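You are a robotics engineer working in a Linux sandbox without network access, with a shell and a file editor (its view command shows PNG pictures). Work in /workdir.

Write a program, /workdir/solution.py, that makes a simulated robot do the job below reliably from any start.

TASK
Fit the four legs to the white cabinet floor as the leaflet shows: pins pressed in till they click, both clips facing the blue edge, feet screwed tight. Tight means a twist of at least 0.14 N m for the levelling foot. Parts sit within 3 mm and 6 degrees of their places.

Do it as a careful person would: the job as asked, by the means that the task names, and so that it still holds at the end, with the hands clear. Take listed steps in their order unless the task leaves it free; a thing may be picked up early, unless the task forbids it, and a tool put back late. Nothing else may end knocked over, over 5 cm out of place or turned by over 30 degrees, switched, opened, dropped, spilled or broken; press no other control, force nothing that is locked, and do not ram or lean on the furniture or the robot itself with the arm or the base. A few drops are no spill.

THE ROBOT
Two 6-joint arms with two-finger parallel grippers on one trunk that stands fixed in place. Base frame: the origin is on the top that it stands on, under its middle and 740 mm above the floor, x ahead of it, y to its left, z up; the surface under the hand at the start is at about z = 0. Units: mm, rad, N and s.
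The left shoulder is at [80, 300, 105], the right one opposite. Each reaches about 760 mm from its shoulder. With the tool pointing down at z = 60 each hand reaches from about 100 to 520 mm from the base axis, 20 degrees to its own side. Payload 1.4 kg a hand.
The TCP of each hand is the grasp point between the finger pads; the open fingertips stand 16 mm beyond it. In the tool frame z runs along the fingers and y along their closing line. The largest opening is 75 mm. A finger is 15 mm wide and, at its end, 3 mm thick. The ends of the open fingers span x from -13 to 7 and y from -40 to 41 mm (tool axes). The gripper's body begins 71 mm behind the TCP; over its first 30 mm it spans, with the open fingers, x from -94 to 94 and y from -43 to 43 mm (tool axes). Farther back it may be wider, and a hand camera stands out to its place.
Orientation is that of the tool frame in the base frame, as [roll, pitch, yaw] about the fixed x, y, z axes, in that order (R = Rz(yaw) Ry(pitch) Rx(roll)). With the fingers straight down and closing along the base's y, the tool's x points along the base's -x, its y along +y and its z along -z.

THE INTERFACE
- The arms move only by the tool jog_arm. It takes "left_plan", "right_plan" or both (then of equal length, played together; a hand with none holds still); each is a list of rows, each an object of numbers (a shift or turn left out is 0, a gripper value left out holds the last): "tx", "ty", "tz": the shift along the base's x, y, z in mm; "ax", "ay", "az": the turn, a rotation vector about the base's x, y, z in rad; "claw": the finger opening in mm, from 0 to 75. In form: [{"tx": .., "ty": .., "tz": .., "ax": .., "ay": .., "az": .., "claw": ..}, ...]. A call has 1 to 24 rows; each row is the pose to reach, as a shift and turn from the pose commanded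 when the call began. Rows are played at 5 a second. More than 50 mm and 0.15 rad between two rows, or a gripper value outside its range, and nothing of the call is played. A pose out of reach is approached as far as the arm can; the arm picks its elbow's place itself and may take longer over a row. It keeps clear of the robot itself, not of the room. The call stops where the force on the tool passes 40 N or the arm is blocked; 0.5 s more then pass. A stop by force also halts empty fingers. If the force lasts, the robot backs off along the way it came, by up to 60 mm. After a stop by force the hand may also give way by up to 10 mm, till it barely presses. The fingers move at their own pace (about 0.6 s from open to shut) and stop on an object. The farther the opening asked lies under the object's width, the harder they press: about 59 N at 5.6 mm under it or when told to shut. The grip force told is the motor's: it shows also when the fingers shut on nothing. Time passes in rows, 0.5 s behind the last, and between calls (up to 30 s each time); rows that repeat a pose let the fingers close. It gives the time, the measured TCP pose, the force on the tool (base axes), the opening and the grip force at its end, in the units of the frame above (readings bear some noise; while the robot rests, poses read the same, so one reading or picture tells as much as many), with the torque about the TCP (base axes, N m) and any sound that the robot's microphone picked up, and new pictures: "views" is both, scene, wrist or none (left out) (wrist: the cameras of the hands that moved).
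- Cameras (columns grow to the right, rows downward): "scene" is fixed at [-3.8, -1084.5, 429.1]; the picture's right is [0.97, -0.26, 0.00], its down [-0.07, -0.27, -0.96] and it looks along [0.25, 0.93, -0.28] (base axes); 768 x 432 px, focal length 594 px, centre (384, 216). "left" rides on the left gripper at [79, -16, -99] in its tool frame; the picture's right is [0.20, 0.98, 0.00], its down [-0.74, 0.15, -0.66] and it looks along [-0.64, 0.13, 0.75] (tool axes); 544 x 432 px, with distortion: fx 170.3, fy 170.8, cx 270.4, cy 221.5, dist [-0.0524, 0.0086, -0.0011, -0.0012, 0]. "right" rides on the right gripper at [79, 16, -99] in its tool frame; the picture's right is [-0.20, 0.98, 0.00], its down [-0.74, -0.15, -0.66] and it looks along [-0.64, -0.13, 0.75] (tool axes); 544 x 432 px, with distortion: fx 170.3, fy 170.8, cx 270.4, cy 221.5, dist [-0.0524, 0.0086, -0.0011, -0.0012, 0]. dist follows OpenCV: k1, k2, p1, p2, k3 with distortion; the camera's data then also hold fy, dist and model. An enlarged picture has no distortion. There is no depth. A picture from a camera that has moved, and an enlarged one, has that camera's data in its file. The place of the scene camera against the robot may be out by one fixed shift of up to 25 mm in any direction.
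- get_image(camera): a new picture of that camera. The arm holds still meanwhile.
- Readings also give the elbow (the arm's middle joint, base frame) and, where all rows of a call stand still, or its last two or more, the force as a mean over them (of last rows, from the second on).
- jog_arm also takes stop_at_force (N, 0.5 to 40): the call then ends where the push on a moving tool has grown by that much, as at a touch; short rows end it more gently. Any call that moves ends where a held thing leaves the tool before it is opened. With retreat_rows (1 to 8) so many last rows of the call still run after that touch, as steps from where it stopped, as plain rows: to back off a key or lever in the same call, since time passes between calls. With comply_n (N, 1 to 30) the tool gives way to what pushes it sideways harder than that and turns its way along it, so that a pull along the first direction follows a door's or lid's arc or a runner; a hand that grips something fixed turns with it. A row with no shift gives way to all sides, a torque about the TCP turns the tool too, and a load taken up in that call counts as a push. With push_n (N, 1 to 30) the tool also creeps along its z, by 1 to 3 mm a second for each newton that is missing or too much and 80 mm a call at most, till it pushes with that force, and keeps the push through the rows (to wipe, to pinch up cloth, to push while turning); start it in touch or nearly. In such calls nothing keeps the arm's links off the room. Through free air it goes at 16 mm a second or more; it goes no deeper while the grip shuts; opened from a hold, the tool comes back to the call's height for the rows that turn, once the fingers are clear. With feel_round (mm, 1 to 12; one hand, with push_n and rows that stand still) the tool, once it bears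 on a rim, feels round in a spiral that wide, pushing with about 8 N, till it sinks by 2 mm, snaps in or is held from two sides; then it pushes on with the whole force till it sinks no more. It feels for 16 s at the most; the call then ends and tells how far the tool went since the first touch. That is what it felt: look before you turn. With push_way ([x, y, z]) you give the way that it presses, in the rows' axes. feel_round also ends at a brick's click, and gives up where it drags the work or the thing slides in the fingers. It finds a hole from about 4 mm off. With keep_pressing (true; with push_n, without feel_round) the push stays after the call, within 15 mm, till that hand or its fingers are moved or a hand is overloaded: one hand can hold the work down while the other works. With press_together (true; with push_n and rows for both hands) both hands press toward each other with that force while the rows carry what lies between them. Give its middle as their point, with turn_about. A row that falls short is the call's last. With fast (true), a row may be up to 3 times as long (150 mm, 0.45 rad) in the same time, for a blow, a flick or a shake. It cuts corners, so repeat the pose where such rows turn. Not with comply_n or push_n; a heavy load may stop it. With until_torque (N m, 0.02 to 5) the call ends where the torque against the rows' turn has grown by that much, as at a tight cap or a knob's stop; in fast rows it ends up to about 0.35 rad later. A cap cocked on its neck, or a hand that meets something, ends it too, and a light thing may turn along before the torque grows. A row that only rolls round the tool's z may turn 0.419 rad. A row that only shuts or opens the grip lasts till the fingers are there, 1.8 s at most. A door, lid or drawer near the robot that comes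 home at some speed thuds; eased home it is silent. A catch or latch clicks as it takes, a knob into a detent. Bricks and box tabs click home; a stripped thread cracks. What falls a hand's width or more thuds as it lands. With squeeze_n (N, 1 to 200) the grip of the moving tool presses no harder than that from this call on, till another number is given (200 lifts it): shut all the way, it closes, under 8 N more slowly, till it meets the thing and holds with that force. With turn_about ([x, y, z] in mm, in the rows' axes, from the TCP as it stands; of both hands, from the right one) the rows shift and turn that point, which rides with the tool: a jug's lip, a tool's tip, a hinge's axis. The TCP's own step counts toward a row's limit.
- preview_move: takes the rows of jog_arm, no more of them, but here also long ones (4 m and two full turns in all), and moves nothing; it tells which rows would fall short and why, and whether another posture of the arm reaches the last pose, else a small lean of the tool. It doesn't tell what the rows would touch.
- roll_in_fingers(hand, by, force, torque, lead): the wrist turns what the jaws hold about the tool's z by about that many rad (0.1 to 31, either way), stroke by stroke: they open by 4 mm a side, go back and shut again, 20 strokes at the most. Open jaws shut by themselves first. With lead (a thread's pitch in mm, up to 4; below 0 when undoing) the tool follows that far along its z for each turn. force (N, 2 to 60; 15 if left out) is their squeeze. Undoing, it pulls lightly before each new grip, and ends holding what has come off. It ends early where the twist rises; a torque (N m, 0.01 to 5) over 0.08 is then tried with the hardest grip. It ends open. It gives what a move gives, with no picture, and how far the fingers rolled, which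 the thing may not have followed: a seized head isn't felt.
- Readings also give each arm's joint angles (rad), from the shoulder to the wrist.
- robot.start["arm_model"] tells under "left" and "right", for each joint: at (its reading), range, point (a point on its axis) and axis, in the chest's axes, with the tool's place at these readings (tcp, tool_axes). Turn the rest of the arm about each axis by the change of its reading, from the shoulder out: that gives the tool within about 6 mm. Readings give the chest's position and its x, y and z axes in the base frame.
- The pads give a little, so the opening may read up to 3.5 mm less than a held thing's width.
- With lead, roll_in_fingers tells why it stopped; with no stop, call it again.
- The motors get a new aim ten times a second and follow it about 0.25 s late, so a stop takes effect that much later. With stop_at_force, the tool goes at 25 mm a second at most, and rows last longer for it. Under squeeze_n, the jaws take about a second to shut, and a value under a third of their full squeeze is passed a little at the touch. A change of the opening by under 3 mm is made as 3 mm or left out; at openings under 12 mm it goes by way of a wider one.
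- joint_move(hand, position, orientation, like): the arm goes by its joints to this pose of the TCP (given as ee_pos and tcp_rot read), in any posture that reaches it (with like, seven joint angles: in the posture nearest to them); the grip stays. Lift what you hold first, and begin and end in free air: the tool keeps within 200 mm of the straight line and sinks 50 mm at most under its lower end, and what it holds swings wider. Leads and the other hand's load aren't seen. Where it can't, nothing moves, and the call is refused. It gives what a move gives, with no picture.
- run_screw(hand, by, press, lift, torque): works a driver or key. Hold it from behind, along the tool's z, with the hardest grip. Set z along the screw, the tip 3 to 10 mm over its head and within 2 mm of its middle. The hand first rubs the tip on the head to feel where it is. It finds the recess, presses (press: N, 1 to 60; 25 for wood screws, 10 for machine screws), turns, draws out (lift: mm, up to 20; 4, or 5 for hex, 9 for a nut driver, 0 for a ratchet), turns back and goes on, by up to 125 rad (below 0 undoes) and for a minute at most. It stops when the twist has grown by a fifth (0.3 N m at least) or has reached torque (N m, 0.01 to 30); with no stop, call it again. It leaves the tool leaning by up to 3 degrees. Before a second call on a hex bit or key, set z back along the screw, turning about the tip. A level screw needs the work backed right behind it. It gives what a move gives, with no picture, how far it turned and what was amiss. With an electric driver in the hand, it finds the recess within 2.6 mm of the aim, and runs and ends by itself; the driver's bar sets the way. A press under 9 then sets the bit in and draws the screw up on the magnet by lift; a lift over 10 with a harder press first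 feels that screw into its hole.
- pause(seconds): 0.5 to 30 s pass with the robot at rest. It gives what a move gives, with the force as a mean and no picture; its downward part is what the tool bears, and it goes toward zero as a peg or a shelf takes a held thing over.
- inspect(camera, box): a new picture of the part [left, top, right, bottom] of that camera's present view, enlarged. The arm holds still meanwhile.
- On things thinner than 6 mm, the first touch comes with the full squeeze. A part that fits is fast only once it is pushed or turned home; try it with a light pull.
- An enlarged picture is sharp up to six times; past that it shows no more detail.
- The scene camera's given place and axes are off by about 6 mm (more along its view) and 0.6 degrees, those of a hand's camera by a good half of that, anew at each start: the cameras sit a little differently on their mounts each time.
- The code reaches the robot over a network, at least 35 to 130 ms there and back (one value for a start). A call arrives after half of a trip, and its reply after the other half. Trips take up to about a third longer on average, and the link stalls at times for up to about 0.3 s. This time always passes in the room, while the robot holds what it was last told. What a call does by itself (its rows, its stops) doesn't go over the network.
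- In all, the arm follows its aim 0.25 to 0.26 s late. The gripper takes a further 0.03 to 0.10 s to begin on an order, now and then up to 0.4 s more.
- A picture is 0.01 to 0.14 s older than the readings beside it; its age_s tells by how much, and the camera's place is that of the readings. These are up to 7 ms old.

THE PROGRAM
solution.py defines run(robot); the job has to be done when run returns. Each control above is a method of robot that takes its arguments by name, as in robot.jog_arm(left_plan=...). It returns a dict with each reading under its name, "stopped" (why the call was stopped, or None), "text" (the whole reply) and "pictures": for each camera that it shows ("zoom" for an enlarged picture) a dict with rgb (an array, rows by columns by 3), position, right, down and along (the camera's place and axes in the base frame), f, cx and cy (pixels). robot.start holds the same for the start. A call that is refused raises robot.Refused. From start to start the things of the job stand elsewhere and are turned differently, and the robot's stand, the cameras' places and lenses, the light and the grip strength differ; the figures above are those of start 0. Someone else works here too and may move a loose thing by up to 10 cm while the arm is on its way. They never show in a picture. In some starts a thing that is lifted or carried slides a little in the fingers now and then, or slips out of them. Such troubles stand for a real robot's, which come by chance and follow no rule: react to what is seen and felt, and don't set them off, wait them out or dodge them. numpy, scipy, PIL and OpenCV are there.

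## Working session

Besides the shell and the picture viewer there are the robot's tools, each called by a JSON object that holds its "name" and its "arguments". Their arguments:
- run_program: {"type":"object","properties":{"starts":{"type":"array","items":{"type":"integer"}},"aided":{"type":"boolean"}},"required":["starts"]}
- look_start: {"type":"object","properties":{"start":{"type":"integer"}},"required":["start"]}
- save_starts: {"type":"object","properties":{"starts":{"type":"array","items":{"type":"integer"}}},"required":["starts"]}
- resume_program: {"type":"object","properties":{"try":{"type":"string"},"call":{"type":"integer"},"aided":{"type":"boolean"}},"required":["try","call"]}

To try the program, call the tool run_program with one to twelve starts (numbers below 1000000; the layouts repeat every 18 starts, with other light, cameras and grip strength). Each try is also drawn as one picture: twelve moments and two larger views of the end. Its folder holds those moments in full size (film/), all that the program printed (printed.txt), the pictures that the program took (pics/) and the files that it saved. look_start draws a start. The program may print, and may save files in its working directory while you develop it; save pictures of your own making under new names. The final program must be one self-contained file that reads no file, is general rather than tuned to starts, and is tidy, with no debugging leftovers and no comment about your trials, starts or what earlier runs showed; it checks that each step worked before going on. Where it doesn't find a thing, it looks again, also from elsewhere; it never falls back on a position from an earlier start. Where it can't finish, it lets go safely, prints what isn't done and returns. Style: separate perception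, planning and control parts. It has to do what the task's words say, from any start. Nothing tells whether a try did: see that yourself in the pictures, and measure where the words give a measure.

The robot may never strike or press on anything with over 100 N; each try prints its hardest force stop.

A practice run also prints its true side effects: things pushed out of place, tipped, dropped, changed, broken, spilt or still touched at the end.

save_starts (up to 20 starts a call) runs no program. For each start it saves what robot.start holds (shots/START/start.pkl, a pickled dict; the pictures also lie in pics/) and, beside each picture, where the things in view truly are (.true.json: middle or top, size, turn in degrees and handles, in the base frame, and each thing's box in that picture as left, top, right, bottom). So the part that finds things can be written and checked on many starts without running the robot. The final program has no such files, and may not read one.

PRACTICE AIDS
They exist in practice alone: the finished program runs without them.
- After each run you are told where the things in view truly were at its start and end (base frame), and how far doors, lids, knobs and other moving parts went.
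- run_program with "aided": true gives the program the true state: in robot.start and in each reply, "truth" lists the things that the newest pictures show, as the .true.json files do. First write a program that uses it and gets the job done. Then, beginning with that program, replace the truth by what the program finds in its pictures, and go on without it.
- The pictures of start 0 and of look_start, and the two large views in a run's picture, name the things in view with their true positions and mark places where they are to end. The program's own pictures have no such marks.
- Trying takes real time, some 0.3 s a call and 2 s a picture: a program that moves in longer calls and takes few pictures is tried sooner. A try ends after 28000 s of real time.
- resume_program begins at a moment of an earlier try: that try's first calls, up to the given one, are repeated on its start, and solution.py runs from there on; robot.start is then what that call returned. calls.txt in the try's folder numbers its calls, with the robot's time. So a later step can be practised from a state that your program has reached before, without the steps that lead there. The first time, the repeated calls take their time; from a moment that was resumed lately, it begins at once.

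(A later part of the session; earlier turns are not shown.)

```bash
cd /workdir && cat src/70_job.py
```

```text
class Job:
    """The steps of the leaflet, each checked before the next."""

    PATIENCE = 10  # tries at one step before giving up
    TWIST = 0.19  # N m, at which a stroke on a foot ends
    PACE = 0.25, 0.4  # rad in a row, as a foot is turned and as the open hand goes back

    def __init__(self, robot):
        self.arms = Arm(robot, "left"), Arm(robot, "right")
        self.scene = Scene(np.array([arm.kinematics.base for arm in self.arms]))
        self.arm, self.ready, self.views = self.arms[0], [], []
        self.taken_from = self.search_from = None
        far_first = range(len(HOLES))[::-1]
        self.steps = [("fit", kind, hole) for kind in KINDS for hole in far_first if hole in kind.holes]
        self.steps += [("straighten", CLIP, hole) for hole in CLIP.holes]

    # ---- getting about

    def space(self, arm=None, gap=None, **what):
        arm = arm or self.arm
        other = self.arms[arm is self.arms[0]]
        return Space(self.scene, arm.kinematics, other.kinematics, arm.gap if gap is None else gap, **what)

    def go(self, q, gap=None):
        arm = self.arm
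        space = self.space(gap=gap, held=arm.held)
        way = space.low_route(arm.q, q) if arm.held else None
        if way is None:
            way = space.route(arm.q, q)
        if way is None:
            raise Setback("there is no free way")
        arm.travel(space.rows(way, 25 if arm.held else 40), gap)

    def go_to(self, hand, gap=None):
        self.go(self.arm.kinematics.solve(hand)[0], gap)

    def use(self, arm):
        """Only one arm works at a time; the other is parked."""
        if arm is not self.arm:
            self.go(parked(self.arm.kinematics))
            self.arm = arm

    def look_down_on(self, place, near=None, height=125.0):
        """Go above a place and take a wide picture."""
        arm = self.arm
        q = viewpoint(self.space(held=arm.held), place, height, arm.q if near is None else near)
        if q is None:
            raise Setback("a place can't be looked at")
        self.go(q)
        return self.look()

    def visit(self, place):
        """Look down on a place with the arm that is better placed for it."""
        for arm in sorted(self.ready, key=lambda arm: length(place[:2] - arm.kinematics.base) - 200 * (arm is self.arm)):
            if viewpoint(self.space(arm), place, 125, arm.q) is not None:
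                self.use(arm)
                break
        return self.look_down_on(place)

    def look(self):
        self.views.append(self.arm.look())
        return self.views[-1]

    def handiest(self, plan, gap, hole):
        """Take up the arm whose plan for a leg costs least. Returns the rest of that plan."""
        plans = [(plan(self.space(arm, gap, but_leg=hole)), arm) for arm in self.ready]
        (cost, *rest), arm = min(plans, key=lambda each: each[0][0] + 0.5 * (each[1] is not self.arm))
        if np.isinf(cost):
            raise Setback("no hand can get at the leg")
        self.use(arm)
        return rest

    # ---- finding things

    def survey(self):
        """Find the floor, calibrate each arm that can reach it, and take stock of the parts."""
        scene, (left, right) = self.scene, self.arms
        for self.arm in right, left:
            self.go(parked(self.arm.kinematics))
        for arm, azimuths in (left, (45, 90, 0, -45)), (left, (-65, -25, 20, 65)), (right, (45, 0, -45, -90)):
            if scene.board is None:
                self.look_around(arm, azimuths)
                scene.board = seek_board(self.views)
        if scene.board is None:
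            raise Impasse("the cabinet floor was not found")
        for arm in self.arms:
            if length(scene.board[:2, 3] - arm.kinematics.base) < 570:
                self.calibrate(arm)
        if not self.ready:
            raise Impasse("the cabinet floor was not seen well")
        scene.leaflet = find_leaflet(self.views, scene.board)
        scene.map_ground(self.views)
        self.take_stock()

    def look_around(self, arm, azimuths):
        self.use(arm)
        for azimuth in np.radians(azimuths):
            self.go(lookout(arm.kinematics, azimuth))
            self.look()

    def calibrate(self, arm):
        """Learn an arm's errors from the way that it sees the floor in varied postures."""
        scene, sightings = self.scene, []

        def sight(view):
            fit = view.kinematics is arm.kinematics and find_board(view, scene.board)
            if fit:
                sightings.append(sighting(view, fit))
                scene.board = calibrate(arm.kinematics, sightings, scene.board, bool(self.ready))
                for each in self.views:
                    each.relocate()

        if not any(view.kinematics is arm.kinematics for view in self.views):
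            self.look_around(arm, arm.kinematics.sign * np.array([40, 0, -45]))
        for view in self.views:
            sight(view)
        scene.leaflet = find_leaflet(self.views, scene.board)
        self.use(arm)
        for q in calibration_poses(self.space()):
            with contextlib.suppress(Setback):
                self.go(q)
                sight(self.look())
        if len(sightings) >= 4:
            self.ready.append(arm)

    def refind_board(self):
        scene = self.scene
        view = self.look_down_on(scene.board[:3, 3] * [1, 1, 0], height=170)
        held = [(self.arm.load, self.arm.held.kind.shape.hulls)] if self.arm.held else []
        view = view.without([part.solid for part in scene.parts()] + held, 3)
        fit = find_board(view, scene.board) or find_board(view)
        if fit and length(difference(fit.frame, scene.board)[[0, 1, 5]]) > 4:
            scene.board = upright(fit.frame[:3, 3] * [1, 1, 0], yaw_of(fit.frame))

    def measure(self, part, reach):
        """Find a loose part near where it should be, in an enlarged picture. Returns its pose as seen, or None."""
        kind = part.kind
        view = self.arm.zoom(carry(part.frame, kind.bounds(reach + 4)))
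        fit = find_resting(kind, self.scene.unhidden(view, part.frame, but=part), part.frame, reach)
        if not fit.convinces(50):
            return None
        seen = tidied(kind, fit.frame)
        part.frame = self.scene.grounded(kind, seen)
        return seen

    def examine(self, kind, place):
        """Take a closer look at a place where a part may be."""
        scene, view, part = self.scene, self.views[-1], Part(kind, kind.standing(place))
        if view.kinematics is not self.arm.kinematics or length(view.q - self.arm.q) > 0.01 \
                or not scene.in_plain_view(view, part, 270):
            self.visit(place)
        views = scene.unexplained(sorted(self.views, key=lambda view: view.distance(part.frame))[:5])
        places = scene.on_surface(place + lattice(np.arange(-18, 19, 2), np.arange(-18, 19, 2), 0))
        hints = scene.hints(views, kind, places) * scene.has_room(kind, places)
        if hints.max() < 0.4:
            return
        place = places[hints.argmax()]
        part.frame = kind.standing(place)
        if kind in scene.astray:
            view = self.arm.zoom(place + np.vstack([kind.bounds(18), ring(kind.shape.height / 2 + 22, 10)]))
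            fit = find_astray(kind, scene.unhidden(view, part.frame), place)
            if not fit.convinces(50):
                return
            part.frame = tidied(kind, fit.frame)
        if self.measure(part, 9) is not None and scene.has_room(kind, part.middle[None])[0]:
            scene.add(part)

    def take_stock(self):
        """Look for all the parts that are still to be fitted and whose places aren't known."""
        scene, examined = self.scene, {kind: [] for kind in KINDS}
        first, self.search_from = self.search_from, None
        for lookout_place in search_places(scene, first):
            if not any(scene.lacking(kind) > 0 for kind in KINDS):
                break
            with contextlib.suppress(Setback):
                self.visit(lookout_place)
            for kind in TUBE, SOCKET, FOOT, PIN, CLIP:
                centre = first if first is not None and kind in scene.astray else scene.board[:3, 3]
                for place in scene.proposals(self.views, kind, centre) if self.views and scene.lacking(kind) > 0 else []:
                    if scene.lacking(kind) > 0 and scene.has_room(kind, place[None])[0] \
                            and all(length(place - other) > 12 for other in examined[kind]):
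                        examined[kind].append(place)
                        with contextlib.suppress(Setback):
                            self.examine(kind, place)
            scene.map_ground(self.views)
        scene.astray = {kind for kind in scene.astray if scene.lacking(kind) > 0}

    def check_surroundings(self, view):
        """Make sure that the parts in view still stand where they stood."""
        for part in list(self.scene.loose):
            if self.scene.in_plain_view(view, part, 300) and not self.scene.looks_right(view, part) \
                    and self.measure(part, 7) is None:
                self.lose(part)

    def lose(self, part):
        self.scene.loose.remove(part)
        self.begin_search(part.kind, part.place)
        raise Setback(f"a {part.kind.name} is gone from its place")

    def begin_search(self, kind, place):
        """A part has gone astray near a place, so the pictures taken so far are out of date."""
        self.scene.astray.add(kind)
        self.scene.earlier, self.views, self.search_from = self.scene.ground, [], place * [1, 1, 0]

    # ---- taking a part

    def fetch(self, kind, hole):
        """Take up a part for a leg, after a search if one is called for."""
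        scene = self.scene
        for searches in range(3):
            if self.search_from is not None or searches:
                self.take_stock()
            if any(part.kind is kind for part in scene.loose):
                break
            scene.shunned += [view.hand for view in self.views[-12:]]
            scene.earlier, self.views = scene.ground, []
        else:
            raise Impasse(f"no {kind.name} is to be found")
        arms = sorted(self.ready, key=lambda arm: arm is not self.arm)
        choice = plan_fetch(scene, {arm: functools.partial(self.space, arm) for arm in arms}, kind, hole)
        if choice is None:
            self.begin_search(kind, next(part.place for part in scene.loose if part.kind is kind))
            scene.loose = [part for part in scene.loose if part.kind is not kind]
            raise Setback(f"no hand can get at a {kind.name}")
        self.pick(*choice)

    def pick(self, arm, part, grasp):
        self.use(arm)
        planned = part.frame
        hand = plan_pick(self.space(gap=grasp.gap, but=part), grasp, planned)[1]
        self.check_surroundings(self.look_down_on(part.middle * [1, 1, 0], arm.kinematics.solve(hand)[0]))
        self.go_to(backed(hand, BACK_OFF), grasp.gap)
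        seen = self.measure(part, 6)
        if seen is None:
            self.lose(part)
        if length(difference(seen, planned) * np.repeat([1, 0.25], 3)) > 12:
            raise Setback(f"a {part.kind.name} has shifted")
        hand = seen @ inverse(planned) @ hand
        arm.move(hand)
        arm.settle(hand, PAD, 1.0)
        grip = inverse(arm.hand) @ seen
        grip[1, 3] = grasp.grip[1, 3]
        arm.set_fingers(0)
        if not grasp.width - 4 < arm.gap < grasp.widest + 1.5:
            arm.set_fingers(grasp.gap)
            arm.move(backed(hand, BACK_OFF))
            raise Setback(f"the grip on a {part.kind.name} missed")
        self.scene.loose.remove(part)
        arm.held, self.taken_from = Part(part.kind, grip), seen
        arm.move(shifted(hand, LIFT * UP), step=7)

    def set_down(self):
        """Leave the held part where it can be taken anew: a pin in its rack, anything else on a free place."""
        arm, kind = self.arm, self.arm.held.kind
        if kind is PIN and not tilt_of(self.taken_from):
            hand = self.taken_from @ inverse(arm.held.frame)
        else:
            hand = plan_set_down(self.space(gap=arm.gap + OPENING), arm.held, arm.load[:3, 3])
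        if hand is None:
            raise Setback(f"there is no place for the {kind.name}")
        self.go_to(shifted(hand, LIFT * UP))
        arm.line(shifted(hand, 4 * UP), step=5)
        arm.line(hand, 3)
        self.begin_search(kind, Part(kind, arm.load).middle)
        self.let_go()

    # ---- putting a part on its leg

    def see_held(self, view):
        """Measure how the part sits in the fingers; it may have slid or swung there."""
        arm, fits = self.arm, []
        for reach, swings in (3, [0]), (9, [0]), (15, [0]), (9, range(-40, 41, 5)):
            fits.append(find_held(arm.held.kind, view, arm.held.frame, reach, swings))
            if fits[-1].support > Fit.ENOUGH + 0.1:
                break
        fit = max(fits, key=lambda fit: fit.merit)
        if not fit.convinces(25):
            raise Setback(f"the {arm.held.kind.name} was not seen in the fingers")
        arm.held.frame = inverse(view.hand) @ fit.frame

    def line_up(self, hole):
        """Measure the held part and the mouth that it goes into. Returns the leg's frame at the table's height."""
        arm, scene, kind = self.arm, self.scene, self.arm.held.kind
        shape, height = (kind.host.shape, kind.host.seat) if kind.host else (HOLE, 0.0)
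        prior, mouth = scene.on_leg(hole, height), UP * (kind.entry - height)
        around_mouth = carry(prior, ring(34 if kind.host is SOCKET else 22, mouth[2]))
        view = arm.zoom(np.vstack([carry(arm.load, kind.bounds(5)), around_mouth]))
        self.see_held(view)
        others = [part.solid for part in scene.leg(hole) if part.kind is not kind.host]
        view = scene.unhidden(view, prior, but_leg=hole).without(others + [(arm.load, kind.shape.hulls)], 1)
        host = locate(shape, view, prior, spread([4, 4, 1 if kind.host else 0.4], 0.5), np.eye(6)[:2] * 6)
        if not host.convinces(30):
            self.refind_board()
            raise Setback(f"the place for the {kind.name} was not seen")
        return upright(carry(host.frame, mouth[None])[0] - UP * kind.entry, yaw_of(scene.board))

    def over(self, leg, height):
        """The hand's pose that has the held part upright on a leg's axis."""
        held = self.arm.held
        yaw = yaw_of(leg) + CLIP_LEAD if held.kind is CLIP else yaw_of(self.arm.load)
        return upright(leg[:3, 3] + UP * height, yaw) @ inverse(held.frame)

    def height(self, leg):
        return self.arm.load[2, 3] - leg[2, 3]

    def enter(self, hole):
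        """Bring the held part into its mouth, trying a little aside where it bears on the rim."""
        arm, kind = self.arm, self.arm.held.kind
        cost, home = plan_fit(self.space(but_leg=hole), kind, arm.held.frame, hole)
        if np.isinf(cost):
            self.set_down()
            raise Setback(f"the {kind.name} can't be brought to its place as it is held")
        self.go_to(hover_pose(kind, arm.held.frame, home))
        for aside in np.vstack([np.zeros((2, 3)), ring(1.8, 0, 4)]):
            leg = shifted(self.line_up(hole), aside)
            if self.height(leg) < kind.clear + 7:
                arm.move(shifted(arm.hand, UP * (kind.clear + 10 - self.height(leg))))
            arm.move(self.over(leg, self.height(leg)))
            arm.move(self.over(leg, kind.entry + 3))
            arm.settle(self.over(leg, kind.entry + 3), arm.held.place, 0.7 if kind in (SOCKET, CLIP) else 1.2)
            arm.line(self.over(leg, kind.entry - 10), 5 if kind is PIN else 0, step=3)
            if self.height(leg) < kind.entry - 4.5:
                return leg
            hover = hover_pose(kind, arm.held.frame, self.over(leg, kind.seat))
            arm.move(self.over(leg, (hover @ arm.held.frame)[2, 3]))
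            arm.move(hover)
        raise Setback(f"the {kind.name} would not go in")

    def slide_home(self, leg, height):
        self.arm.line(self.over(leg, height), step=7)
        self.arm.line(self.over(leg, height), 8)

    def click_home(self, course, forces):
        """Push harder and harder on a pin till it clicks; course() gives the hand's next pose."""
        for force in forces:
            if "snap" in self.arm.sounds or self.arm.line(course(), force):
                break
        return "snap" in self.arm.sounds

    def let_go(self):
        arm = self.arm
        arm.relax()
        opening, arm.held = 6 if arm.held.kind is PIN else 15, None
        arm.set_fingers(arm.gap + opening)
        arm.move(backed(arm.hand, BACK_OFF), step=8)

    def put_on(self, hole):
        arm, kind = self.arm, self.arm.held.kind
        height, arm.sounds = THREAD_START if kind is FOOT else kind.seat, ""
        try:
            leg = self.enter(hole)
            if kind is PIN:
                self.click_home(lambda: self.over(leg, self.height(leg) - 2), (15, 21, 26, 30))
            else:
                self.slide_home(leg, height)
            self.let_go()
        except Slip:
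            if length(carry(arm.hand, PAD[None])[0, :2] - self.scene.on_leg(hole, 0)[:2, 3]) > 20:
                raise
            arm.move(backed(arm.hand, BACK_OFF))
            arm.set_fingers(kind.width + OPENING)
        self.scene.fitted[hole][kind] = height

    # ---- making sure of a leg

    def inspect_leg(self, hole, look):
        """The pose that look() fits to an enlarged picture of a leg, from here or from elsewhere; None if it fails."""
        for looks in range(3):
            if looks:
                self.scene.shunned.append(self.arm.hand)
                top = max(part.place[2] + part.kind.shape.height for part in self.scene.leg(hole))
                self.look_down_on(self.scene.on_leg(hole, top)[:3, 3], height=top + 55)
            fit = look()
            if fit.support > Fit.ENOUGH - 0.05 and fit.count > 40:
                return fit.frame
        return None

    def see_on_leg(self, kind, hole):
        """The pose of the topmost part on a leg, or None if it isn't there."""
        scene = self.scene
        prior = scene.on_leg(hole, scene.fitted[hole][kind])

        def look():
            view = scene.unhidden(self.arm.zoom(carry(prior, kind.bounds(10))), prior, but_leg=hole)
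            if kind is CLIP:
                return find_clip_on_leg(view.without([(scene.on_leg(hole, TUBE.seat), TUBE_OVER_CLIP)], 1), prior)
            return find_on_leg(kind, view, prior)

        return self.inspect_leg(hole, look)

    def confirm(self, kind, hole):
        """The pose of the part just put on a leg. If it isn't there, it has gone astray."""
        frame = self.see_on_leg(kind, hole)
        if frame is None:
            del self.scene.fitted[hole][kind]
            self.begin_search(kind, self.scene.on_leg(hole, 0)[:3, 3])
            raise Setback(f"a {kind.name} is not on its leg")
        return frame

    def press_home(self, kind, hole, frame):
        """Press on a part with the fingertips."""
        top = frame[:3, 3] + UP * kind.shape.height
        hand, = self.handiest(lambda space: plan_press(space, top), kind.top, hole)
        arm = self.arm
        self.go_to(backed(hand, BACK_OFF), kind.top)
        arm.move(shifted(hand, 4 * UP))
        arm.settle(shifted(hand, 4 * UP), FINGERTIPS, 1.0)
        if kind is PIN:
            self.click_home(lambda: shifted(hand, UP * (arm.hand[2, 3] - hand[2, 3] - 3)), (10, 20, 28, 33, 37))
        else:
            arm.line(shifted(hand, UP * (kind.seat - frame[2, 3])), 12, step=5)
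        arm.move(backed(hand, BACK_OFF))

    def screw(self, hole):
        """Turn a foot clockwise, stroke by stroke and pressing, till two strokes in a row meet the full twist."""
        gap, heights = FOOT.width + OPENING, self.scene.fitted[hole]
        grip, first, sweep = self.handiest(lambda space: plan_strokes(space, hole), gap, hole)
        arm, axis = self.arm, self.scene.on_leg(hole, 0)[:3, 3]

        def at(yaw, height):
            return upright(axis * [1, 1, 0] + UP * height, yaw) @ inverse(grip)

        def arc(begin, end, pace, height, sink=0.0):
            shares = np.linspace(0, 1, int(abs(end - begin) / pace) + 2)[1:]
            return [at(begin + (end - begin) * share, height - sink * share) for share in shares]

        self.go_to(backed(at(first, THREAD_START), 25), gap)
        axis = carry(self.confirm(FOOT, hole), UP[None] * FOOT.hold)[0]
        self.go_to(backed(at(first, THREAD_START), 25))
        arm.move(at(first, heights[FOOT]))
        stops, overrun = 0, 0.0
        while stops < 2 and overrun < 1.2 * THREAD_PITCH:
            arm.settle(at(first, heights[FOOT]), PAD, 2.0)
            arm.set_fingers(0)
            if abs(arm.gap - FOOT.width + 1.5) > 3:
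                raise Setback("the grip on a foot missed")
            sink = THREAD_PITCH * sweep / (2 * np.pi)
            last = heights[FOOT] - sink < FOOT.seat + 1
            force = 33 if last else 24
            arm.line(at(first, heights[FOOT]), force)
            stroke = arc(first, first - sweep, 0.12 if last else self.PACE[0], (arm.hand @ grip)[2, 3], sink)
            halted = arm.through(stroke, force, **({"until_torque": self.TWIST} if last else {"fast": True}))
            angle = (first - yaw_of(arm.hand @ grip) + 0.5) % (2 * np.pi) - 0.5
            lower = heights[FOOT] - THREAD_PITCH * angle / (2 * np.pi)
            heights[FOOT], overrun = max(lower, FOOT.seat), overrun + max(0, FOOT.seat - lower)
            stops = stops + 1 if halted and "torque" in halted else 0
            arm.relax()
            arm.set_fingers(gap)
            if halted:
                arm.take_bearings()
            arm.through(arc(first - angle, first, self.PACE[1], heights[FOOT]), fast=True)
        arm.move(backed(at(first, THREAD_START), 25))
        return stops == 2

    def fit(self, kind, hole):
        """Fit one part to a leg, going on from where an earlier try at it ended."""
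        if kind not in self.scene.fitted[hole]:
            if self.arm.held is None:
                self.fetch(kind, hole)
            self.put_on(hole)
        home = self.screw(hole) if kind is FOOT else kind is not PIN or "snap" in self.arm.sounds
        frame = self.confirm(kind, hole)
        if kind is not FOOT and (not home or frame[2, 3] > kind.seat + (6 if kind is PIN else 3)):
            self.press_home(kind, hole, frame)
            frame = self.confirm(kind, hole)
            home = kind is not PIN or "snap" in self.arm.sounds
        if not home or frame[2, 3] > kind.seat + (6 if kind is PIN else 3):
            self.scene.fitted[hole][kind] = max(frame[2, 3], kind.seat)
            raise Setback(f"a {kind.name} is not home")

    def straighten(self, kind, hole):
        """Drag a clip round with the inner face of one finger, till its plate faces the blue edge."""
        scene, wanted = self.scene, yaw_of(self.scene.board)
        leg, yaw = scene.on_leg(hole, 0), wanted
        for _ in range(12):
            turn_by = np.clip(wrapped(wanted - yaw), -0.4, 0.4)
            hold, = self.handiest(lambda space: plan_drag(space, leg, yaw, yaw + turn_by), WIDEST, hole)
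            arm = self.arm

            def at(angle, inward=-4.0, rise=0.0):
                return upright(leg[:3, 3] + UP * rise, yaw + angle) @ shifted(hold, [inward, 0, 0])

            self.go_to(at(0, -6, STRADDLE), WIDEST)
            if abs(turn_by) > 0:
                arm.move(at(0, -6, 10))
                arm.move(at(0))
                arm.settle(at(0), PAD, 1.0)
                arm.through([at(0, 0), at(0, 3.5), at(0, 3.5)]
                            + [at(angle, 3.5) for angle in np.linspace(0, turn_by, int(abs(turn_by) / 0.03) + 2)[1:]]
                            + [at(turn_by, 3.5), at(turn_by, 0), at(turn_by, -6)])
                arm.move(at(turn_by, -6, STRADDLE))
            foot = self.see_on_leg(FOOT, hole)
            if foot is None:
                raise Setback("a foot was not seen")
            leg = upright(foot[:3, 3] * [1, 1, 0], wanted)
            prior = upright(leg[:3, 3] + UP * kind.seat, yaw + turn_by)

            def look():
                view = scene.unhidden(self.arm.zoom(carry(prior, ring(40, 7))), prior, but_leg=hole)
                above = [(shifted(leg, UP * TUBE.seat), TUBE_OVER_CLIP), (foot, FOOT.shape.hulls)]
                return find_clip_on_leg(view.without(above, 1), prior)

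            clip = self.inspect_leg(hole, look)
            if clip is None:
                raise Setback("a clip was not seen")
            yaw = yaw_of(clip)
            if abs(wrapped(wanted - yaw)) < CLIP_TOLERANCE:
                return
        raise Setback("a clip would not face the blue edge")

    # ---- the whole job

    def recover(self, setback, kind, take_anew):
        """After a setback: stop pressing, let go of what is fixed, and set a part down that is to be taken anew."""
        arm = self.arm
        self.scene.shunned.append(arm.hand)
        if isinstance(setback, Slip):
            self.begin_search(kind, arm.hand[:3, 3])
            arm.move(backed(arm.hand, BACK_OFF))
        arm.relax()
        if arm.shut and arm.held is None:
            arm.set_fingers(max(arm.gap, kind.width) + OPENING)
        if arm.held and take_anew:
            self.set_down()

    def carry_out(self, action, kind, hole):
        self.scene.shunned, setback = [], None
        for tries in range(self.PATIENCE):
            try:
                if setback:
                    self.recover(setback, kind, take_anew=tries % 3 == 0)
                return getattr(self, action)(kind, hole)
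            except Setback as trouble:
                setback = trouble
        raise Impasse(setback)

    def work(self):
        self.survey()
        while self.steps:
            self.carry_out(*self.steps[0])
            del self.steps[0]

    def withdraw(self):
        """Let go of anything that is still held, and take the hand away from the work."""
        arm = self.arm
        arm.relax()
        if arm.held:
            self.set_down()
        elif arm.shut:
            arm.set_fingers(arm.gap + OPENING)
        self.go(parked(arm.kinematics))


def run(robot):
    job = Job(robot)
    for phase in job.work, job.withdraw:
        try:
            phase()
        except (Setback, Impasse, robot.Refused) as trouble:
            print(f"Stopped: {trouble}")
    left = [f"{action} the {kind.name} of leg {hole + 1}" for action, kind, hole in job.steps]
    print(f"Not done: {', '.join(left)}" if left else "All four legs are fitted.")
```

```bash
cd /workdir && cat src/50_planning.py src/60_control.py
```

```text
# ======================================================================================
# Planning
# ======================================================================================

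YAWS = np.radians(np.arange(0, 360, 10))
LEANS = np.radians([0, 10, 20, 30, 38])
OPENING = 18.0  # of the fingers beyond a part's width
HOVER = 13.0  # of a held part over the leg while both are looked at
CLIP_LEAD = np.radians(4)  # by which a clip is set ahead, as turning the foot drags it round a little
CLIP_TOLERANCE = np.radians(3)
WIDEST = 75.0  # opening of the fingers
STRADDLE = 85.0  # from the hand at a clip up to where it is clear of the foot
BACK_OFF = 35.0  # of the open hand along the tool, before and after a grip
LIFT = 22.0  # of a part as it is taken up
LOW_LEANS = np.radians([-38, 47])  # as far as the hand can lean with its fingertips at the table
DETOUR = 30.0  # the cost of setting a part down to take it anew


def backed(hand, far):
    return shifted(hand, -far * hand[..., :3, 2])


def polar_pose(kinematics, azimuth, radius, height, lean, yaw=0.0):
    place = np.r_[kinematics.base + radius * np.array([np.cos(azimuth), np.sin(azimuth)]), height]
    return pose(hand_axes(azimuth + yaw, lean), place)


def lookout(kinematics, azimuth):
    """The joints of a folded arm that looks out over the table, well above all that stands on it."""
    return kinematics.solve(polar_pose(kinematics, azimuth, 190, 200, np.radians(20)))[0]


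def parked(kinematics):
    return lookout(kinematics, np.radians(40) * kinematics.sign)


def cheapest_way(graph):
    """The nodes that lead from node 0 to node 1, or None."""
    before, way = dijkstra(graph, directed=False, indices=1, return_predecessors=True)[1], [0]
    while way[-1] != 1:
        if before[way[-1]] < 0:
            return None
        way.append(before[way[-1]])
    return way


class Space:
    """The room that one hand has, with its opening and what it holds, among the things of the scene."""

    REACHES = np.array([330, 330, 280, 190, 190, 100])  # mm per rad, by which each joint moves the hand

    def __init__(self, scene, kinematics, other, gap, held=None, but=None, but_leg=None):
        self.scene, self.kinematics, self.held = scene, kinematics, held
        self.cloud = hand_cloud(gap, kinematics.sign)
        if held is not None:
            points = carry(held.frame, np.vstack([held.kind.shape.corners, np.zeros(3)]))
            self.cloud = np.vstack([self.cloud, np.c_[points, np.zeros(len(points))]])
        posts = [post for part in scene.parts(but_leg) if part is not but for post in part.posts]
        posts += [(*place[:2], RACK_RADIUS, RACK_TOP) for place in scene.racks]
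        posts += [(*base + (0, side), 45, 15) for base in scene.bases for side in (-70, 0, 70)]
        posts += [(*np.mean(scene.bases, 0) * [0.1, 1], 60, 600), (*other.base, 70, 600)]
        posts += [(*other.true_pose(parked(other))[:2, 3], 105, 600)]
        self.posts = np.array(posts, np.float32)

    def distance(self, points):
        """From points to the nearest thing; all things count as solid down to the table."""
        scene, z = self.scene, points[..., 2]
        if scene.ground is None:
            out = z - scene.TALLEST
        else:
            depth = scene.ground.at(scene.ground.depth, points)
            out = np.minimum(z, np.maximum(-depth, z - np.clip(1.5 * depth, scene.TALLEST, 140)))
        if scene.board is not None:
            local = np.abs(carry(inverse(scene.board), points))
            out = np.minimum(out, np.maximum(local[..., :2].max(-1) - BOARD_HALF - 1, z - BOARD_TOP))
        if scene.leaflet is not None:
            local = carry(inverse(scene.leaflet), points)
            before = local @ unit(np.cross(LEAFLET.SLOPE, [0, 1, 0]))
            out = np.minimum(out, np.max([before, np.abs(local[..., 1]) - LEAFLET.HALF, z - LEAFLET.SLOPE[2]], 0))
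        x, y, z = np.moveaxis(points, -1, 0).astype(np.float32)
        for px, py, radius, top in self.posts:
            if x.min() - 90 < px + radius and px - radius < x.max() + 90 and y.min() - 90 < py + radius \
                    and py - radius < y.max() + 90:
                out = np.minimum(out, np.maximum(np.hypot(x - px, y - py) - radius, z - top))
        return out

    def clearance(self, q):
        """The least gap to things and to the robot's own body, for each row of joint readings."""
        links = self.kinematics.true_links(q)
        joints, hand = self.kinematics.joint_lines(links)[0], links[:, 5] @ self.kinematics.tool
        forearm = np.stack([joints[:, 3], (joints[:, 2] + joints[:, 3]) / 2], 1)
        camera = carry(hand, np.array([[70, -18 * self.kinematics.sign, -129]]))
        bulk = carry(hand, np.vstack([lattice(0, (-35, 35), 10), lattice(-60, (-45, 45), -60),
                                      lattice(0, (-45, 45), -70), [-44, 0, -150]]))
        foot, shoulder, elbow = joints[:, None, 0] * [1, 1, 0], joints[:, None, 1], joints[:, None, 2]
        gaps = [self.distance(carry(hand, self.cloud[:, :3])) - self.cloud[:, 3], self.distance(forearm) - 45,
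                gap_to_segment(camera, shoulder, elbow) - 69, gap_to_segment(camera, foot, foot + 40 * UP) - 108,
                gap_to_segment(bulk, shoulder, elbow) - 54, gap_to_segment(bulk, foot, foot + 40 * UP) - 79,
                gap_to_segment(bulk, foot + (0, -75, 14), foot + (0, 75, 14)) - 58]
        return np.hstack(gaps).min(1)

    def cost(self, stages, wanted, least, push=0.0):
        """For each column of poses to be taken in turn: how awkward it is (infinite if it can't be), and its joints.

        In the first of the poses the hand has to push down with the given force.
        """
        q, room = self.kinematics.solve(np.array(stages))
        room[0] = np.minimum(room[0], self.kinematics.room(q[0] + self.kinematics.strain(q[0], push, PAD)))
        room = np.where(np.ptp(q, axis=0).max(-1) < 1, room.min(0), -1)
        out, able = np.full(len(room), np.inf), room > 0
        if able.any():
            clear = np.min([self.clearance(stage[able]) for stage in q], 0)
            out[able] = np.where(clear < least, np.inf, 6 * np.maximum(0, 1 - clear / wanted) ** 2
                                 + np.maximum(0, 1 - room[able] / 0.15) ** 2 + 0.05 * np.abs(q[0, able, 5]))
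        for hand in self.scene.shunned:
            out += 3 * np.exp(-np.min([length(difference(stage, hand)) for stage in stages], 0) / 60)
        return out, q

    def travel(self, a, b):
        """Roughly how far the hand goes between joint readings."""
        return length((a - b) * self.REACHES)

    def _shortfall(self, q, ends, at_ends, margin):
        """By how much each row lacks a margin of room; near the ends of a way, no more is asked than they have."""
        allowed = at_ends - 1.5 + 0.25 * np.maximum(0, self.travel(q[:, None], ends) - 50)
        return np.minimum(margin, allowed.min(1)) - self.clearance(q)

    def _between(self, a, b):
        return np.linspace(a, b, int(self.travel(a, b) / 8) + 2)

    def route(self, start, goal):
        """Joint readings to pass from start to goal, with as much room as can be had; None if there is no way."""
        nodes = np.vstack([start, goal, self._raised(start), self._raised(goal), self._aloft(start, goal)])
        ends, span = (nodes[:2], self.clearance(nodes[:2])), self.travel(nodes[:, None], nodes) + 25

        @functools.cache
        def blocked(a, b, margin):
            return self._shortfall(self._between(nodes[a], nodes[b]), *ends, margin).max() > 0

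        for margin in (20, 12, 6):
            usable = self._shortfall(nodes, *ends, margin) <= 0
            graph = span * np.outer(usable, usable)
            for _ in range(250):
                way = cheapest_way(graph)
                if way is None:
                    break
                step = next(((a, b) for a, b in zip(way, way[1:]) if blocked(a, b, margin)), None)
                if step is None:
                    return nodes[way]
                graph[step] = graph[step[::-1]] = 0
        return None

    def low_route(self, start, goal):
        """A route that keeps the held part close above what is under it, so that it can't fall far; None if none does."""
        ends = np.array([start, goal])
        places, nodes = self._carrying(ends)
        clear = in_batches(self.clearance, nodes, 400)
        usable = (clear > 10) | (np.arange(len(nodes)) < 2)
        places, nodes, clear = places[usable], nodes[usable], clear[usable]
        price = 1 + (places - self.scene.on_surface(places))[:, 2] / 16 + 8 * np.maximum(0, 1 - clear / 18) ** 2
        a, b = cKDTree(places).query_pairs(30, output_type="ndarray").T
        span = self.travel(nodes[a], nodes[b])
        a, b, span = a[span < 110], b[span < 110], span[span < 110]
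        for _ in range(15):
            chosen = cheapest_way(coo_matrix((span * (price[a] + price[b]), (a, b)), shape=(len(nodes),) * 2))
            if chosen is None:
                break
            way = nodes[chosen]
            for _ in range(2):
                way[1:-1] = (way[:-2] + 2 * way[1:-1] + way[2:]) / 4
            fine = np.vstack([self._between(*step) for step in zip(way, way[1:])])
            tight = fine[self._shortfall(fine, ends, clear[:2], 9) > 0]
            if not len(tight):
                return way
            price[np.take(chosen, self.travel(tight[:, None], way).argmin(1))] *= 2
        return None

    def _carrying(self, ends):
        """The held part's places and the joints, at both ends and on a grid over which the hand turns between them."""
        base, hands = self.kinematics.base, self.kinematics.true_pose(ends)
        places = (hands @ self.held.frame)[:, :3, 3]
        low, high = places.min(0) - 110, places.max(0) + (110, 110, 25)
        grid = lattice(np.arange(low[0], high[0], 16), np.arange(low[1], high[1], 16), np.arange(18, high[2], 18))
        grid = grid[self.distance(grid) > 12]
        far = length(grid[:, None, :2] - places[:, :2]) + 1e-6
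        share = far[:, 0] / far.sum(1)
        yaws = np.array([yaw_of(hand @ pose(TOOL_DOWN)) for hand in hands])
        twists = wrapped(yaws - bearing(places[:, :2] - base))
        first, last = turn(np.outer(-yaws, UP)) @ hands[:, :3, :3]
        axes = (turn(np.outer(bearing(grid[:, :2] - base) + np.interp(share, (0, 1), twists), UP))
                @ turn(np.outer(share, turn_vector(last @ first.T))) @ first)
        q, room = self.kinematics.solve(pose(axes, grid - axes @ self.held.place))
        return np.vstack([places, grid[room > 0]]), np.vstack([ends, q[room > 0]])

    def _raised(self, q):
        hand = self.kinematics.true_pose(q)
        poses = [backed(hand, far) for far in (25, 50, 90, 130)]
        for rise, lean in itertools.product((25, 50, 80, 115), (0, 0.3)):
            poses.append(shifted(hand, UP * rise) @ pose(turn([0, -lean, 0])))
        joints, room = self.kinematics.solve(np.array(poses))
        return joints[(room > 0) & (np.abs(joints - q).max(1) < 1.2)]

    def _aloft(self, start, goal):
        poses = []
        for q, aside in [((start + goal) / 2, 0), *itertools.product((start, goal), (0, -0.45, 0.45))]:
            azimuth = q[0] * self.kinematics.axes[0, 2]
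            twist = wrapped(yaw_of(self.kinematics.true_pose(q) @ pose(TOOL_DOWN)) - azimuth)
            poses += [polar_pose(self.kinematics, azimuth + aside, radius, height, 0.4, share * twist)
                      for radius, height in ((220, 200), (330, 170)) for share in (0, 0.5, 1)]
        joints, room = self.kinematics.solve(np.array(poses))
        return joints[room > 0]

    def rows(self, way, pace):
        """A route cut into rows, which are shorter where things are near; the hand lingers at the bends."""
        fine = np.vstack([self._between(a, b) for a, b in zip(way, way[1:])])
        runs = np.diff(fine, axis=0) * self.REACHES
        steps = length(runs) / np.clip(1.2 * self.clearance(fine[1:]), 10, pace)
        bends = np.flatnonzero(length(runs[1:-1]) < 1e-9) + 1
        steps[bends] = length(unit(runs[bends + 1]) - unit(runs[bends - 1]))
        spent = np.r_[0, np.cumsum(steps + 1e-9)]
        marks = np.linspace(0, spent[-1], int(np.ceil(spent[-1])) + 1)[1:]
        return np.stack([np.interp(marks, spent, joint) for joint in fine.T], 1)


def viewpoint(space, point, height, near, yaws=YAWS[::2]):
    """The joints, near the given ones, that point the tool at a place from the given height."""
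    grid = lattice(yaws, LEANS, (height, height + 25))
    hands = backed(pose(hand_axes(grid[:, 0], grid[:, 1]), point), ((grid[:, 2] - point[2]) / np.cos(grid[:, 1]))[:, None])
    cost, q = space.cost([hands], 30, 10)
    cost += 2 * grid[:, 1] + (grid[:, 2] - height) / 50 + space.travel(q[0], near) / 200
    return q[0, cost.argmin()] if np.isfinite(cost.min()) else None


def calibration_poses(space):
    """Joints for looking at the floor in varied postures."""
    kinematics = space.kinematics
    for x, y, z, yaw, lean in ((-30, 40, 140, 0, 10), (-40, 30, 120, 70, 0), (-40, 30, 120, -70, 0), (0, 0, 130, 0, 25),
                               (-60, 100, 125, 0, -5)):
        place = space.scene.board[:3, 3] + (x, y * kinematics.sign, z)
        azimuth = bearing(place[:2] - kinematics.base)
        cost, q = space.cost([pose(hand_axes(azimuth + np.radians(yaw), np.radians(lean) + LEANS), place)], 30, 12)
        if np.isfinite(cost).any():
            yield q[0, np.isfinite(cost).argmax()]


def search_places(scene, first):
    """Places from which to look for parts: the given one, if any, and others about the floor."""
    places = list(scene.board[:3, 3] + lattice((-30, 90, -150), (230, -230, 0), 0))
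    return places if first is None else [first] + sorted(places, key=lambda place: length(place - first))


def tip_depth(lean):
    """How far the fingertips reach below the middle of the pads."""
    return 8 * abs(np.cos(lean)) + 7 * abs(np.sin(lean))


@dataclass(frozen=True)
class Grasp:
    """A way to hold a kind of part, leaning from its axis. A clip's plate is turned by twist from the camera's side."""
    kind: Kind
    lean: float
    twist: float = 0.0
    opening: float = OPENING
    fallen: bool = False
    shallow: float = 0.0  # how far short of the part's axis the pads stay

    @property
    def awkwardness(self):
        return 3 * max(self.lean, -2 * self.lean) + 0.5 * abs(np.sin(self.twist)) + (OPENING - self.opening) / 3

    @property
    def width(self):
        on_plate = abs(np.sin(self.twist)) > 0.9
        return self.kind.width + (CLIP_FACE - CLIP.width / 2) * on_plate

    @property
    def widest(self):
        """The most that may come between the fingers."""
        return max(self.width, 2 * self.kind.shape.radius * self.fallen)

    @property
    def gap(self):
        return self.widest + self.opening

    @property
    def hold(self):
        """The height on the part at which the pads take it; from below, that is its widest place."""
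< truncated lines 290-301 >
...:
    kind, tilt, leans = part.kind, part.tilt, np.r_[LEANS, np.radians([-6, -14, 46])]
    if not tilt:
        twists = np.radians((0, -20, 20, 90, 180, 270) if kind is CLIP else (0,))
        return [Grasp(kind, lean, twist) for lean in leans for twist in twists]
    out = []
    for slant, side, twist, opening in itertools.product(np.radians([-38, -30, -15, 0, 15, 30, 40, 47]), (1, -1),
                                                         (0, np.pi) if kind is CLIP else (0,), (OPENING, 9)):
        grasp = Grasp(kind, wrapped(slant + side * tilt), twist, opening, True)
        height = (kind.resting(tilt) @ [0, 0, grasp.hold, 1])[2] if kind is not CLIP else CLIP_FACE
        out.append(replace(grasp, shallow=max(0, tip_depth(slant) + 2 - height) / np.cos(slant)))
    return out


def lean_of(grip):
    """The lean of the hand that has a held part upright."""
    return np.arctan2(-grip[0, 2], -grip[2, 2])


def hand_poses(kind, grip, frame):
    """The hand's poses that have a held part at a frame: any turn about its axis will do for round parts."""
    return frame @ upright(np.zeros(3), np.zeros(1) if kind is CLIP else YAWS) @ inverse(grip)


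def plan_pick(space, grasp, frame):
    """The least awkward pose of the hand at a loose part, as (cost, pose)."""
    hands = hand_poses(grasp.kind, grasp.grip, frame)
    stages = [hands, backed(hands, BACK_OFF / 2), backed(hands, BACK_OFF), shifted(hands, LIFT * UP)]
    cost = space.cost(stages, 14, 1.5 if grasp.fallen else 2.5)[0] + 10 * np.abs(hands[:, 2, 1])
    return cost.min(), hands[cost.argmin()]


def plan_set_down(space, held, near):
    """The hand's pose that leaves a held part on a free place, as upright as can be; None if there is none.

    A part that can't be stood up is laid so that the hand can take it from the side of its top next.
    """
    scene, kind, middle = space.scene, held.kind, space.scene.board[:3, 3]
    places = scene.on_surface(middle + lattice(np.arange(-240, 241, 30), np.arange(-360, 361, 30), 0))
    rims = scene.on_surface((places[:, None] + ring(45, 0, 8)).reshape(-1, 3))[:, 2].reshape(-1, 8)
    places = places[(space.distance(places + 45 * UP) > 44) & (np.ptp(rims, axis=1) == 0)]
    radius = length(places[:, :2] - space.kinematics.base)
    remote = (length(places - near) + length(places - middle) + 3 * np.abs(radius - 320)) / 300
    leans = np.unique(np.clip(np.r_[lean_of(held.frame), np.radians(np.arange(-40, 50, 6))], *LOW_LEANS))
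    grid = lattice(YAWS[::2], leans)
    loads = pose(hand_axes(grid[:, 0], grid[:, 1])) @ held.frame
    loads[:, :3, 3] = -loads[:, :3, 2] * kind.shape.height / 2
    loads[:, 2, 3] -= carry(loads, kind.shape.corners)[..., 2].min(1)
    tilts = tilt_of(loads)
    unsteady = np.abs(tilts[:, None] - np.abs(np.radians(kind.tilts + (0,) * (kind is not PIN)))).min(1)
    tops = unit(loads[:, :3, 2] * [1, 1, 0])
    axes = hand_axes(bearing(-tops), LOW_LEANS[1])
    anew = pose(axes, tops * (kind.hold - kind.shape.height / 2) + 16 * UP - axes @ PAD)
    options = [(np.inf, None)]
    for index in np.argsort(remote)[:14]:
        hands = shifted(loads, places[index]) @ inverse(held.frame)
        cost = space.cost([hands, backed(hands, BACK_OFF), shifted(hands, LIFT * UP)], 14, 1.5)[0]
        afterward = space.cost([shifted(backed(anew, far), places[index]) for far in (0, BACK_OFF)], 14, 1.5)[0]
        cost += remote[index] + 15 * tilts + 8 * unsteady + 20 * (unsteady > 0.3) + (tilts > 0.3) * np.minimum(afterward, 15)
        options.append((cost.min(), hands[cost.argmin()]))
    return min(options, key=lambda option: option[0])[1]


def hover_pose(kind, grip, hand):
    """From the hand with the part home, the pose above it in which the camera sees the mouth past the part."""
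    hand = shifted(hand, UP * (kind.clear + HOVER - (hand @ grip)[..., 2, 3].mean()))
    eye = carry(hand, np.array([[79.0, 0, -99]]))[..., 0, :] - (hand @ grip)[..., :3, 3]
    rise = kind.clear + HOVER - (kind.host.seat + kind.host.shape.height if kind.host else BOARD_TOP)
    aside, above = length(eye[..., :2]), eye[..., 2] + rise
    solids = [(CLIP_FACE, 0, 0)] if kind is CLIP else kind.shape.solids
    shadow = np.min([(aside * (low + rise) - radius * above) / np.maximum(above - low - rise, 1)
                     for radius, low, _ in solids], 0)
    return shifted(hand, -unit(eye * [1, 1, 0]) * np.maximum(0, 11 - shadow)[..., None])


def plan_fit(space, kind, grip, hole):
    """The least awkward pose of the hand with the part home on a leg, as (cost, pose)."""
    hands = hand_poses(kind, grip, space.scene.on_leg(hole, THREAD_START if kind is FOOT else kind.seat))
    if kind is not PIN and not -0.33 < lean_of(grip) < 0.87:
        return np.inf, hands[0]
    hover = hover_pose(kind, grip, hands)
    above = pose(hands[:, :3, :3], np.c_[hands[:, :2, 3], hover[:, 2, 3] + 6])
    cost = space.cost([hands, above, hover, backed(hands, BACK_OFF)], 14, 3, 30 if kind is PIN else 8)[0]
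    return cost.min(), hands[cost.argmin()]


def plan_fetch(scene, spaces, kind, hole):
    """Which part to take for a leg and how, so that the other parts suit the other legs: (arm, part, grasp) or None.

    spaces: for each arm, a function that gives its Space; the first arm is preferred.
    """
    holes, parts = scene.open_holes(kind), [part for part in scene.loose if part.kind is kind]

    @functools.cache
    def fitting(arm, grasp, leg):
        direct = plan_fit(spaces[arm](grasp.gap, but_leg=leg), kind, grasp.grip, leg)[0] + grasp.awkwardness
        return min(direct, DETOUR + 10 * abs(grasp.lean))

    costs, ways = np.zeros((len(holes), len(parts))), {}
    for column, part in enumerate(parts):
        picks = [(plan_pick(spaces[arm](grasp.gap, but=part), grasp, part.frame)[0] + 0.3 * rank, arm, grasp)
                 for rank, arm in enumerate(spaces) for grasp in grasps(part)]
        for row, leg in enumerate(holes):
            options = [(cost + fitting(arm, grasp, leg), arm, grasp) for cost, arm, grasp in picks if np.isfinite(cost)]
            if options:
                cost, arm, grasp = min(options, key=lambda option: option[0])
                costs[row, column] = cost + length(part.place - scene.on_leg(leg, 0)[:3, 3]) / 400 - 1000 * (1 + (leg == hole))
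                ways[row, column] = arm, part, grasp
    return next((ways.get(pair) for pair in zip(*linear_sum_assignment(costs)) if holes[pair[0]] == hole), None)


def plan_strokes(space, hole):
    """How to turn a foot: (cost, grip, first yaw, angle of a clockwise stroke)."""
    best = (np.inf, None, 0.0, 0.0)
    step, place = YAWS[1], space.scene.on_leg(hole, FOOT.seat)
    for grasp in grasps(Part(FOOT, place)):
        hands = hand_poses(FOOT, grasp.grip, upright(place[:3, 3]))
        cost, q = space.cost([hands, shifted(hands, UP * 11), backed(shifted(hands, UP * 10), 25)], 10, 6, 33)
        joined = np.isfinite(cost) & np.isfinite(np.roll(cost, 1)) & (np.abs(q[0] - np.roll(q[0], 1, 0)).max(1) < 0.5)
        for first in range(len(YAWS)):
            count = np.argmin(np.r_[joined[first - np.arange(18)], False])
            if count >= 4:
                total = 12 / count + 1.3 * grasp.awkwardness + cost[first - np.arange(count + 1)].mean()
                best = min(best, (total, grasp.grip, YAWS[first], count * step), key=lambda plan: plan[0])
    return best


def plan_press(space, point):
    """The least awkward pose of the hand with its fingertips on a point, as (cost, pose)."""
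    grid = lattice(YAWS, LEANS)
    hands = backed(pose(hand_axes(grid[:, 0], grid[:, 1]), point), FINGERTIPS[2])
    cost = space.cost([hands, backed(hands, BACK_OFF)], 14, 3, 37)[0] + 6 * grid[:, 1]
    return cost.min(), hands[cost.argmin()]


def plan_drag(space, leg, begin, end):
    """How to turn a clip between two yaws with the inner face of one open finger on its plate.

    Returns (cost, the hand's pose in the frame of the leg turned with the clip).
    """
    grid = lattice((-np.pi / 2, np.pi / 2), LEANS)
    axes = hand_axes(grid[:, 0], grid[:, 1])
    holds = pose(axes, [WIDEST / 2 - CLIP_FACE, 0, CLIP.seat + 9] - axes @ PAD)
    hands = [upright(leg[:3, 3], yaw) @ holds for yaw in (begin, end)]
    cost = space.cost(hands + [shifted(hand, UP * STRADDLE) for hand in hands], 14, 3)[0] + 4 * grid[:, 1]
    return cost.min(), holds[cost.argmin()]


# ======================================================================================
# Control
# ======================================================================================

class Setback(Exception):
    """A step did not work."""


class Slip(Setback):
    """The held part has left the fingers."""


class Impasse(Exception):
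    """The job can't go on."""


class Arm:
    """One arm with its camera. Its joints give like springs, so their aim is kept apart from their reading."""

    PLAY = np.radians([0.15, 0.33, 0.3, 0.3, 0.28, 0.2])  # by which friction holds each joint short of its aim
    ROW_KEYS = ("tx", "ty", "tz", "ax", "ay", "az")

    def __init__(self, robot, side):
        self.robot, self.side = robot, side
        self.kinematics = Kinematics(robot.start, side)
        self.wide_picture = robot.start["pictures"][side]
        self._read(robot.start)
        self.aim, self.lead, self.push = self.q, np.zeros(6), 0.0
        self.held, self.shut, self.sounds = None, False, ""

    @property
    def hand(self):
        return self.kinematics.true_pose(self.q)

    @property
    def load(self):
        """The held part's pose on the table."""
        return self.hand @ self.held.frame

    def _read(self, reply):
        axes = Rotation.from_euler("xyz", reply[f"{self.side}_tcp_rot"]).as_matrix()
        rough = np.array(reply[f"{self.side}_joint angles"])[Kinematics.JOINTS]
        self.q = self.kinematics.toward(rough, pose(axes, reply[f"{self.side}_ee_pos"]))[0]
        self.gap = reply[f"{self.side}_finger_gap"]

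    def _view(self, picture):
        view = View(picture, self.kinematics, self.q)
        return view.without([(view.hand, hand_hulls(self.gap))], 0.6)

    def look(self):
        view = self._view(self.robot.get_image(camera=self.side)["pictures"][self.side])
        view.colours = colour_classes(view.image)
        return view

    def zoom(self, points):
        """An enlarged view that takes in the points."""
        wide = View(self.wide_picture, self.kinematics, self.q)
        pixels = wide.project(points)
        half = np.clip((np.ptp(pixels, axis=0) / [2.5, 2]).max() + 2, 36, 200) * np.array([1.25, 1])
        middle = np.clip((pixels.min(0) + pixels.max(0)) / 2, half, wide.size - half)
        box = np.round(np.r_[middle - half, middle + half]).astype(int).tolist()
        return self._view(self.robot.inspect(camera=self.side, box=box)["pictures"]["zoom"])

    def _jog(self, aims, claw=None, **options):
        """Play aims for the joints. Returns why the robot stopped, if it did."""
        aims = np.vstack([self.aim, aims])
        poses = self.kinematics.read_pose(aims)
        longest = np.array([45, 0.14 * LEVER]) * (3 if options.get("fast") else 1)
        counts = (length(difference(poses[1:], poses[:-1]).reshape(-1, 2, 3)) / longest).max(1) + 1
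        aims = np.vstack([np.linspace(a, b, int(count) + 1)[1:] for a, b, count in zip(aims, aims[1:], counts)])
        for batch in np.array_split(aims, 1 + (len(aims) - 1) // 24):
            steps = difference(self.kinematics.read_pose(batch), self.kinematics.read_pose(self.aim))
            rows = [dict(zip(self.ROW_KEYS, step.tolist())) for step in steps / np.repeat([1, LEVER], 3)]
            if claw is not None:
                rows[0]["claw"], self.shut = float(np.clip(claw, 0, WIDEST)), claw == 0
            reply = self.robot.jog_arm(**{f"{self.side}_plan": rows}, **options)
            self._read(reply)
            self.aim = batch[-1]
            self.sounds += str(reply.get("heard") or "")
            halted = reply["stopped"] or next((key for key in reply if "out of reach" in key), None)
            if halted:
                self.take_bearings()
            if self.held and self.gap < self.held.kind.width - 8:
                name, self.held = self.held.kind.name, None
                raise Slip(f"a {name} slipped out of the fingers")
            if halted:
                return halted
        return None

    def take_bearings(self):
        """After a stop, and with nothing pressing on the hand, its aim is where it stands."""
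        self.aim, self.lead, self.push = self.q, np.zeros(6), 0.0

    def follow(self, rows, push=0.0, **options):
        """Pass through rows of joint readings, while the downward push of the tool changes to the given one."""
        point = self.held.place if self.held else PAD
        pushes, aims = np.linspace(self.push, push, len(rows) + 1)[1:], []
        for before, q, force in zip(np.vstack([self.q, rows]), rows, pushes):
            self.lead = np.clip(self.lead + 10 * (q - before), -self.PLAY, self.PLAY)
            aims.append(q + self.lead + self.kinematics.strain(q, force, point))
        self.push = push
        return self._jog(aims + aims[-1:], **options)

    def through(self, hands, push=0.0, **options):
        q, room = self.kinematics.solve(np.array(hands))
        if room.min() < -0.02:
            raise Setback("a pose is out of reach")
        return self.follow(q, push, **options)

    def line(self, hand, push=0.0, step=10.0, **options):
        start = self.hand
        change = difference(hand, start)
        count = int(max(length(change) / step, abs(push - self.push) / 8)) + 1
        return self.through([nudged(start, change * (i + 1) / count) for i in range(count)], push, **options)

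    def expect_free(self, halted, hand):
        """Check that a move through free air arrived, and let go of any drift in the reckoning of the aim."""
        if halted or length(difference(hand, self.hand)) > 12:
            self.take_bearings()
            raise Setback(f"the {self.side} hand met something ({halted or 'it fell short'})")
        self.aim = (self.aim + self.q + self.lead) / 2

    def travel(self, rows, claw=None):
        self.expect_free(self.follow(rows, claw=claw), self.kinematics.true_pose(rows[-1]))

    def move(self, hand, **options):
        self.expect_free(self.line(hand, **options), hand)

    def settle(self, hand, point, tolerance):
        """Correct the hand's pose till a point of the tool is level with its place to within the tolerance."""
        for _ in range(4):
            miss = carry(self.hand, point[None])[0] - carry(hand, point[None])[0]
            if length(miss * [1, 1, 0.5]) < tolerance and length(difference(hand, self.hand)[3:]) < 3:
                break
            self.move(hand)

    def set_fingers(self, gap):
        self._jog([self.aim], claw=gap)

    def relax(self):
        """Stop pushing and stay."""
        if self.push:
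            self.line(self.hand)
```

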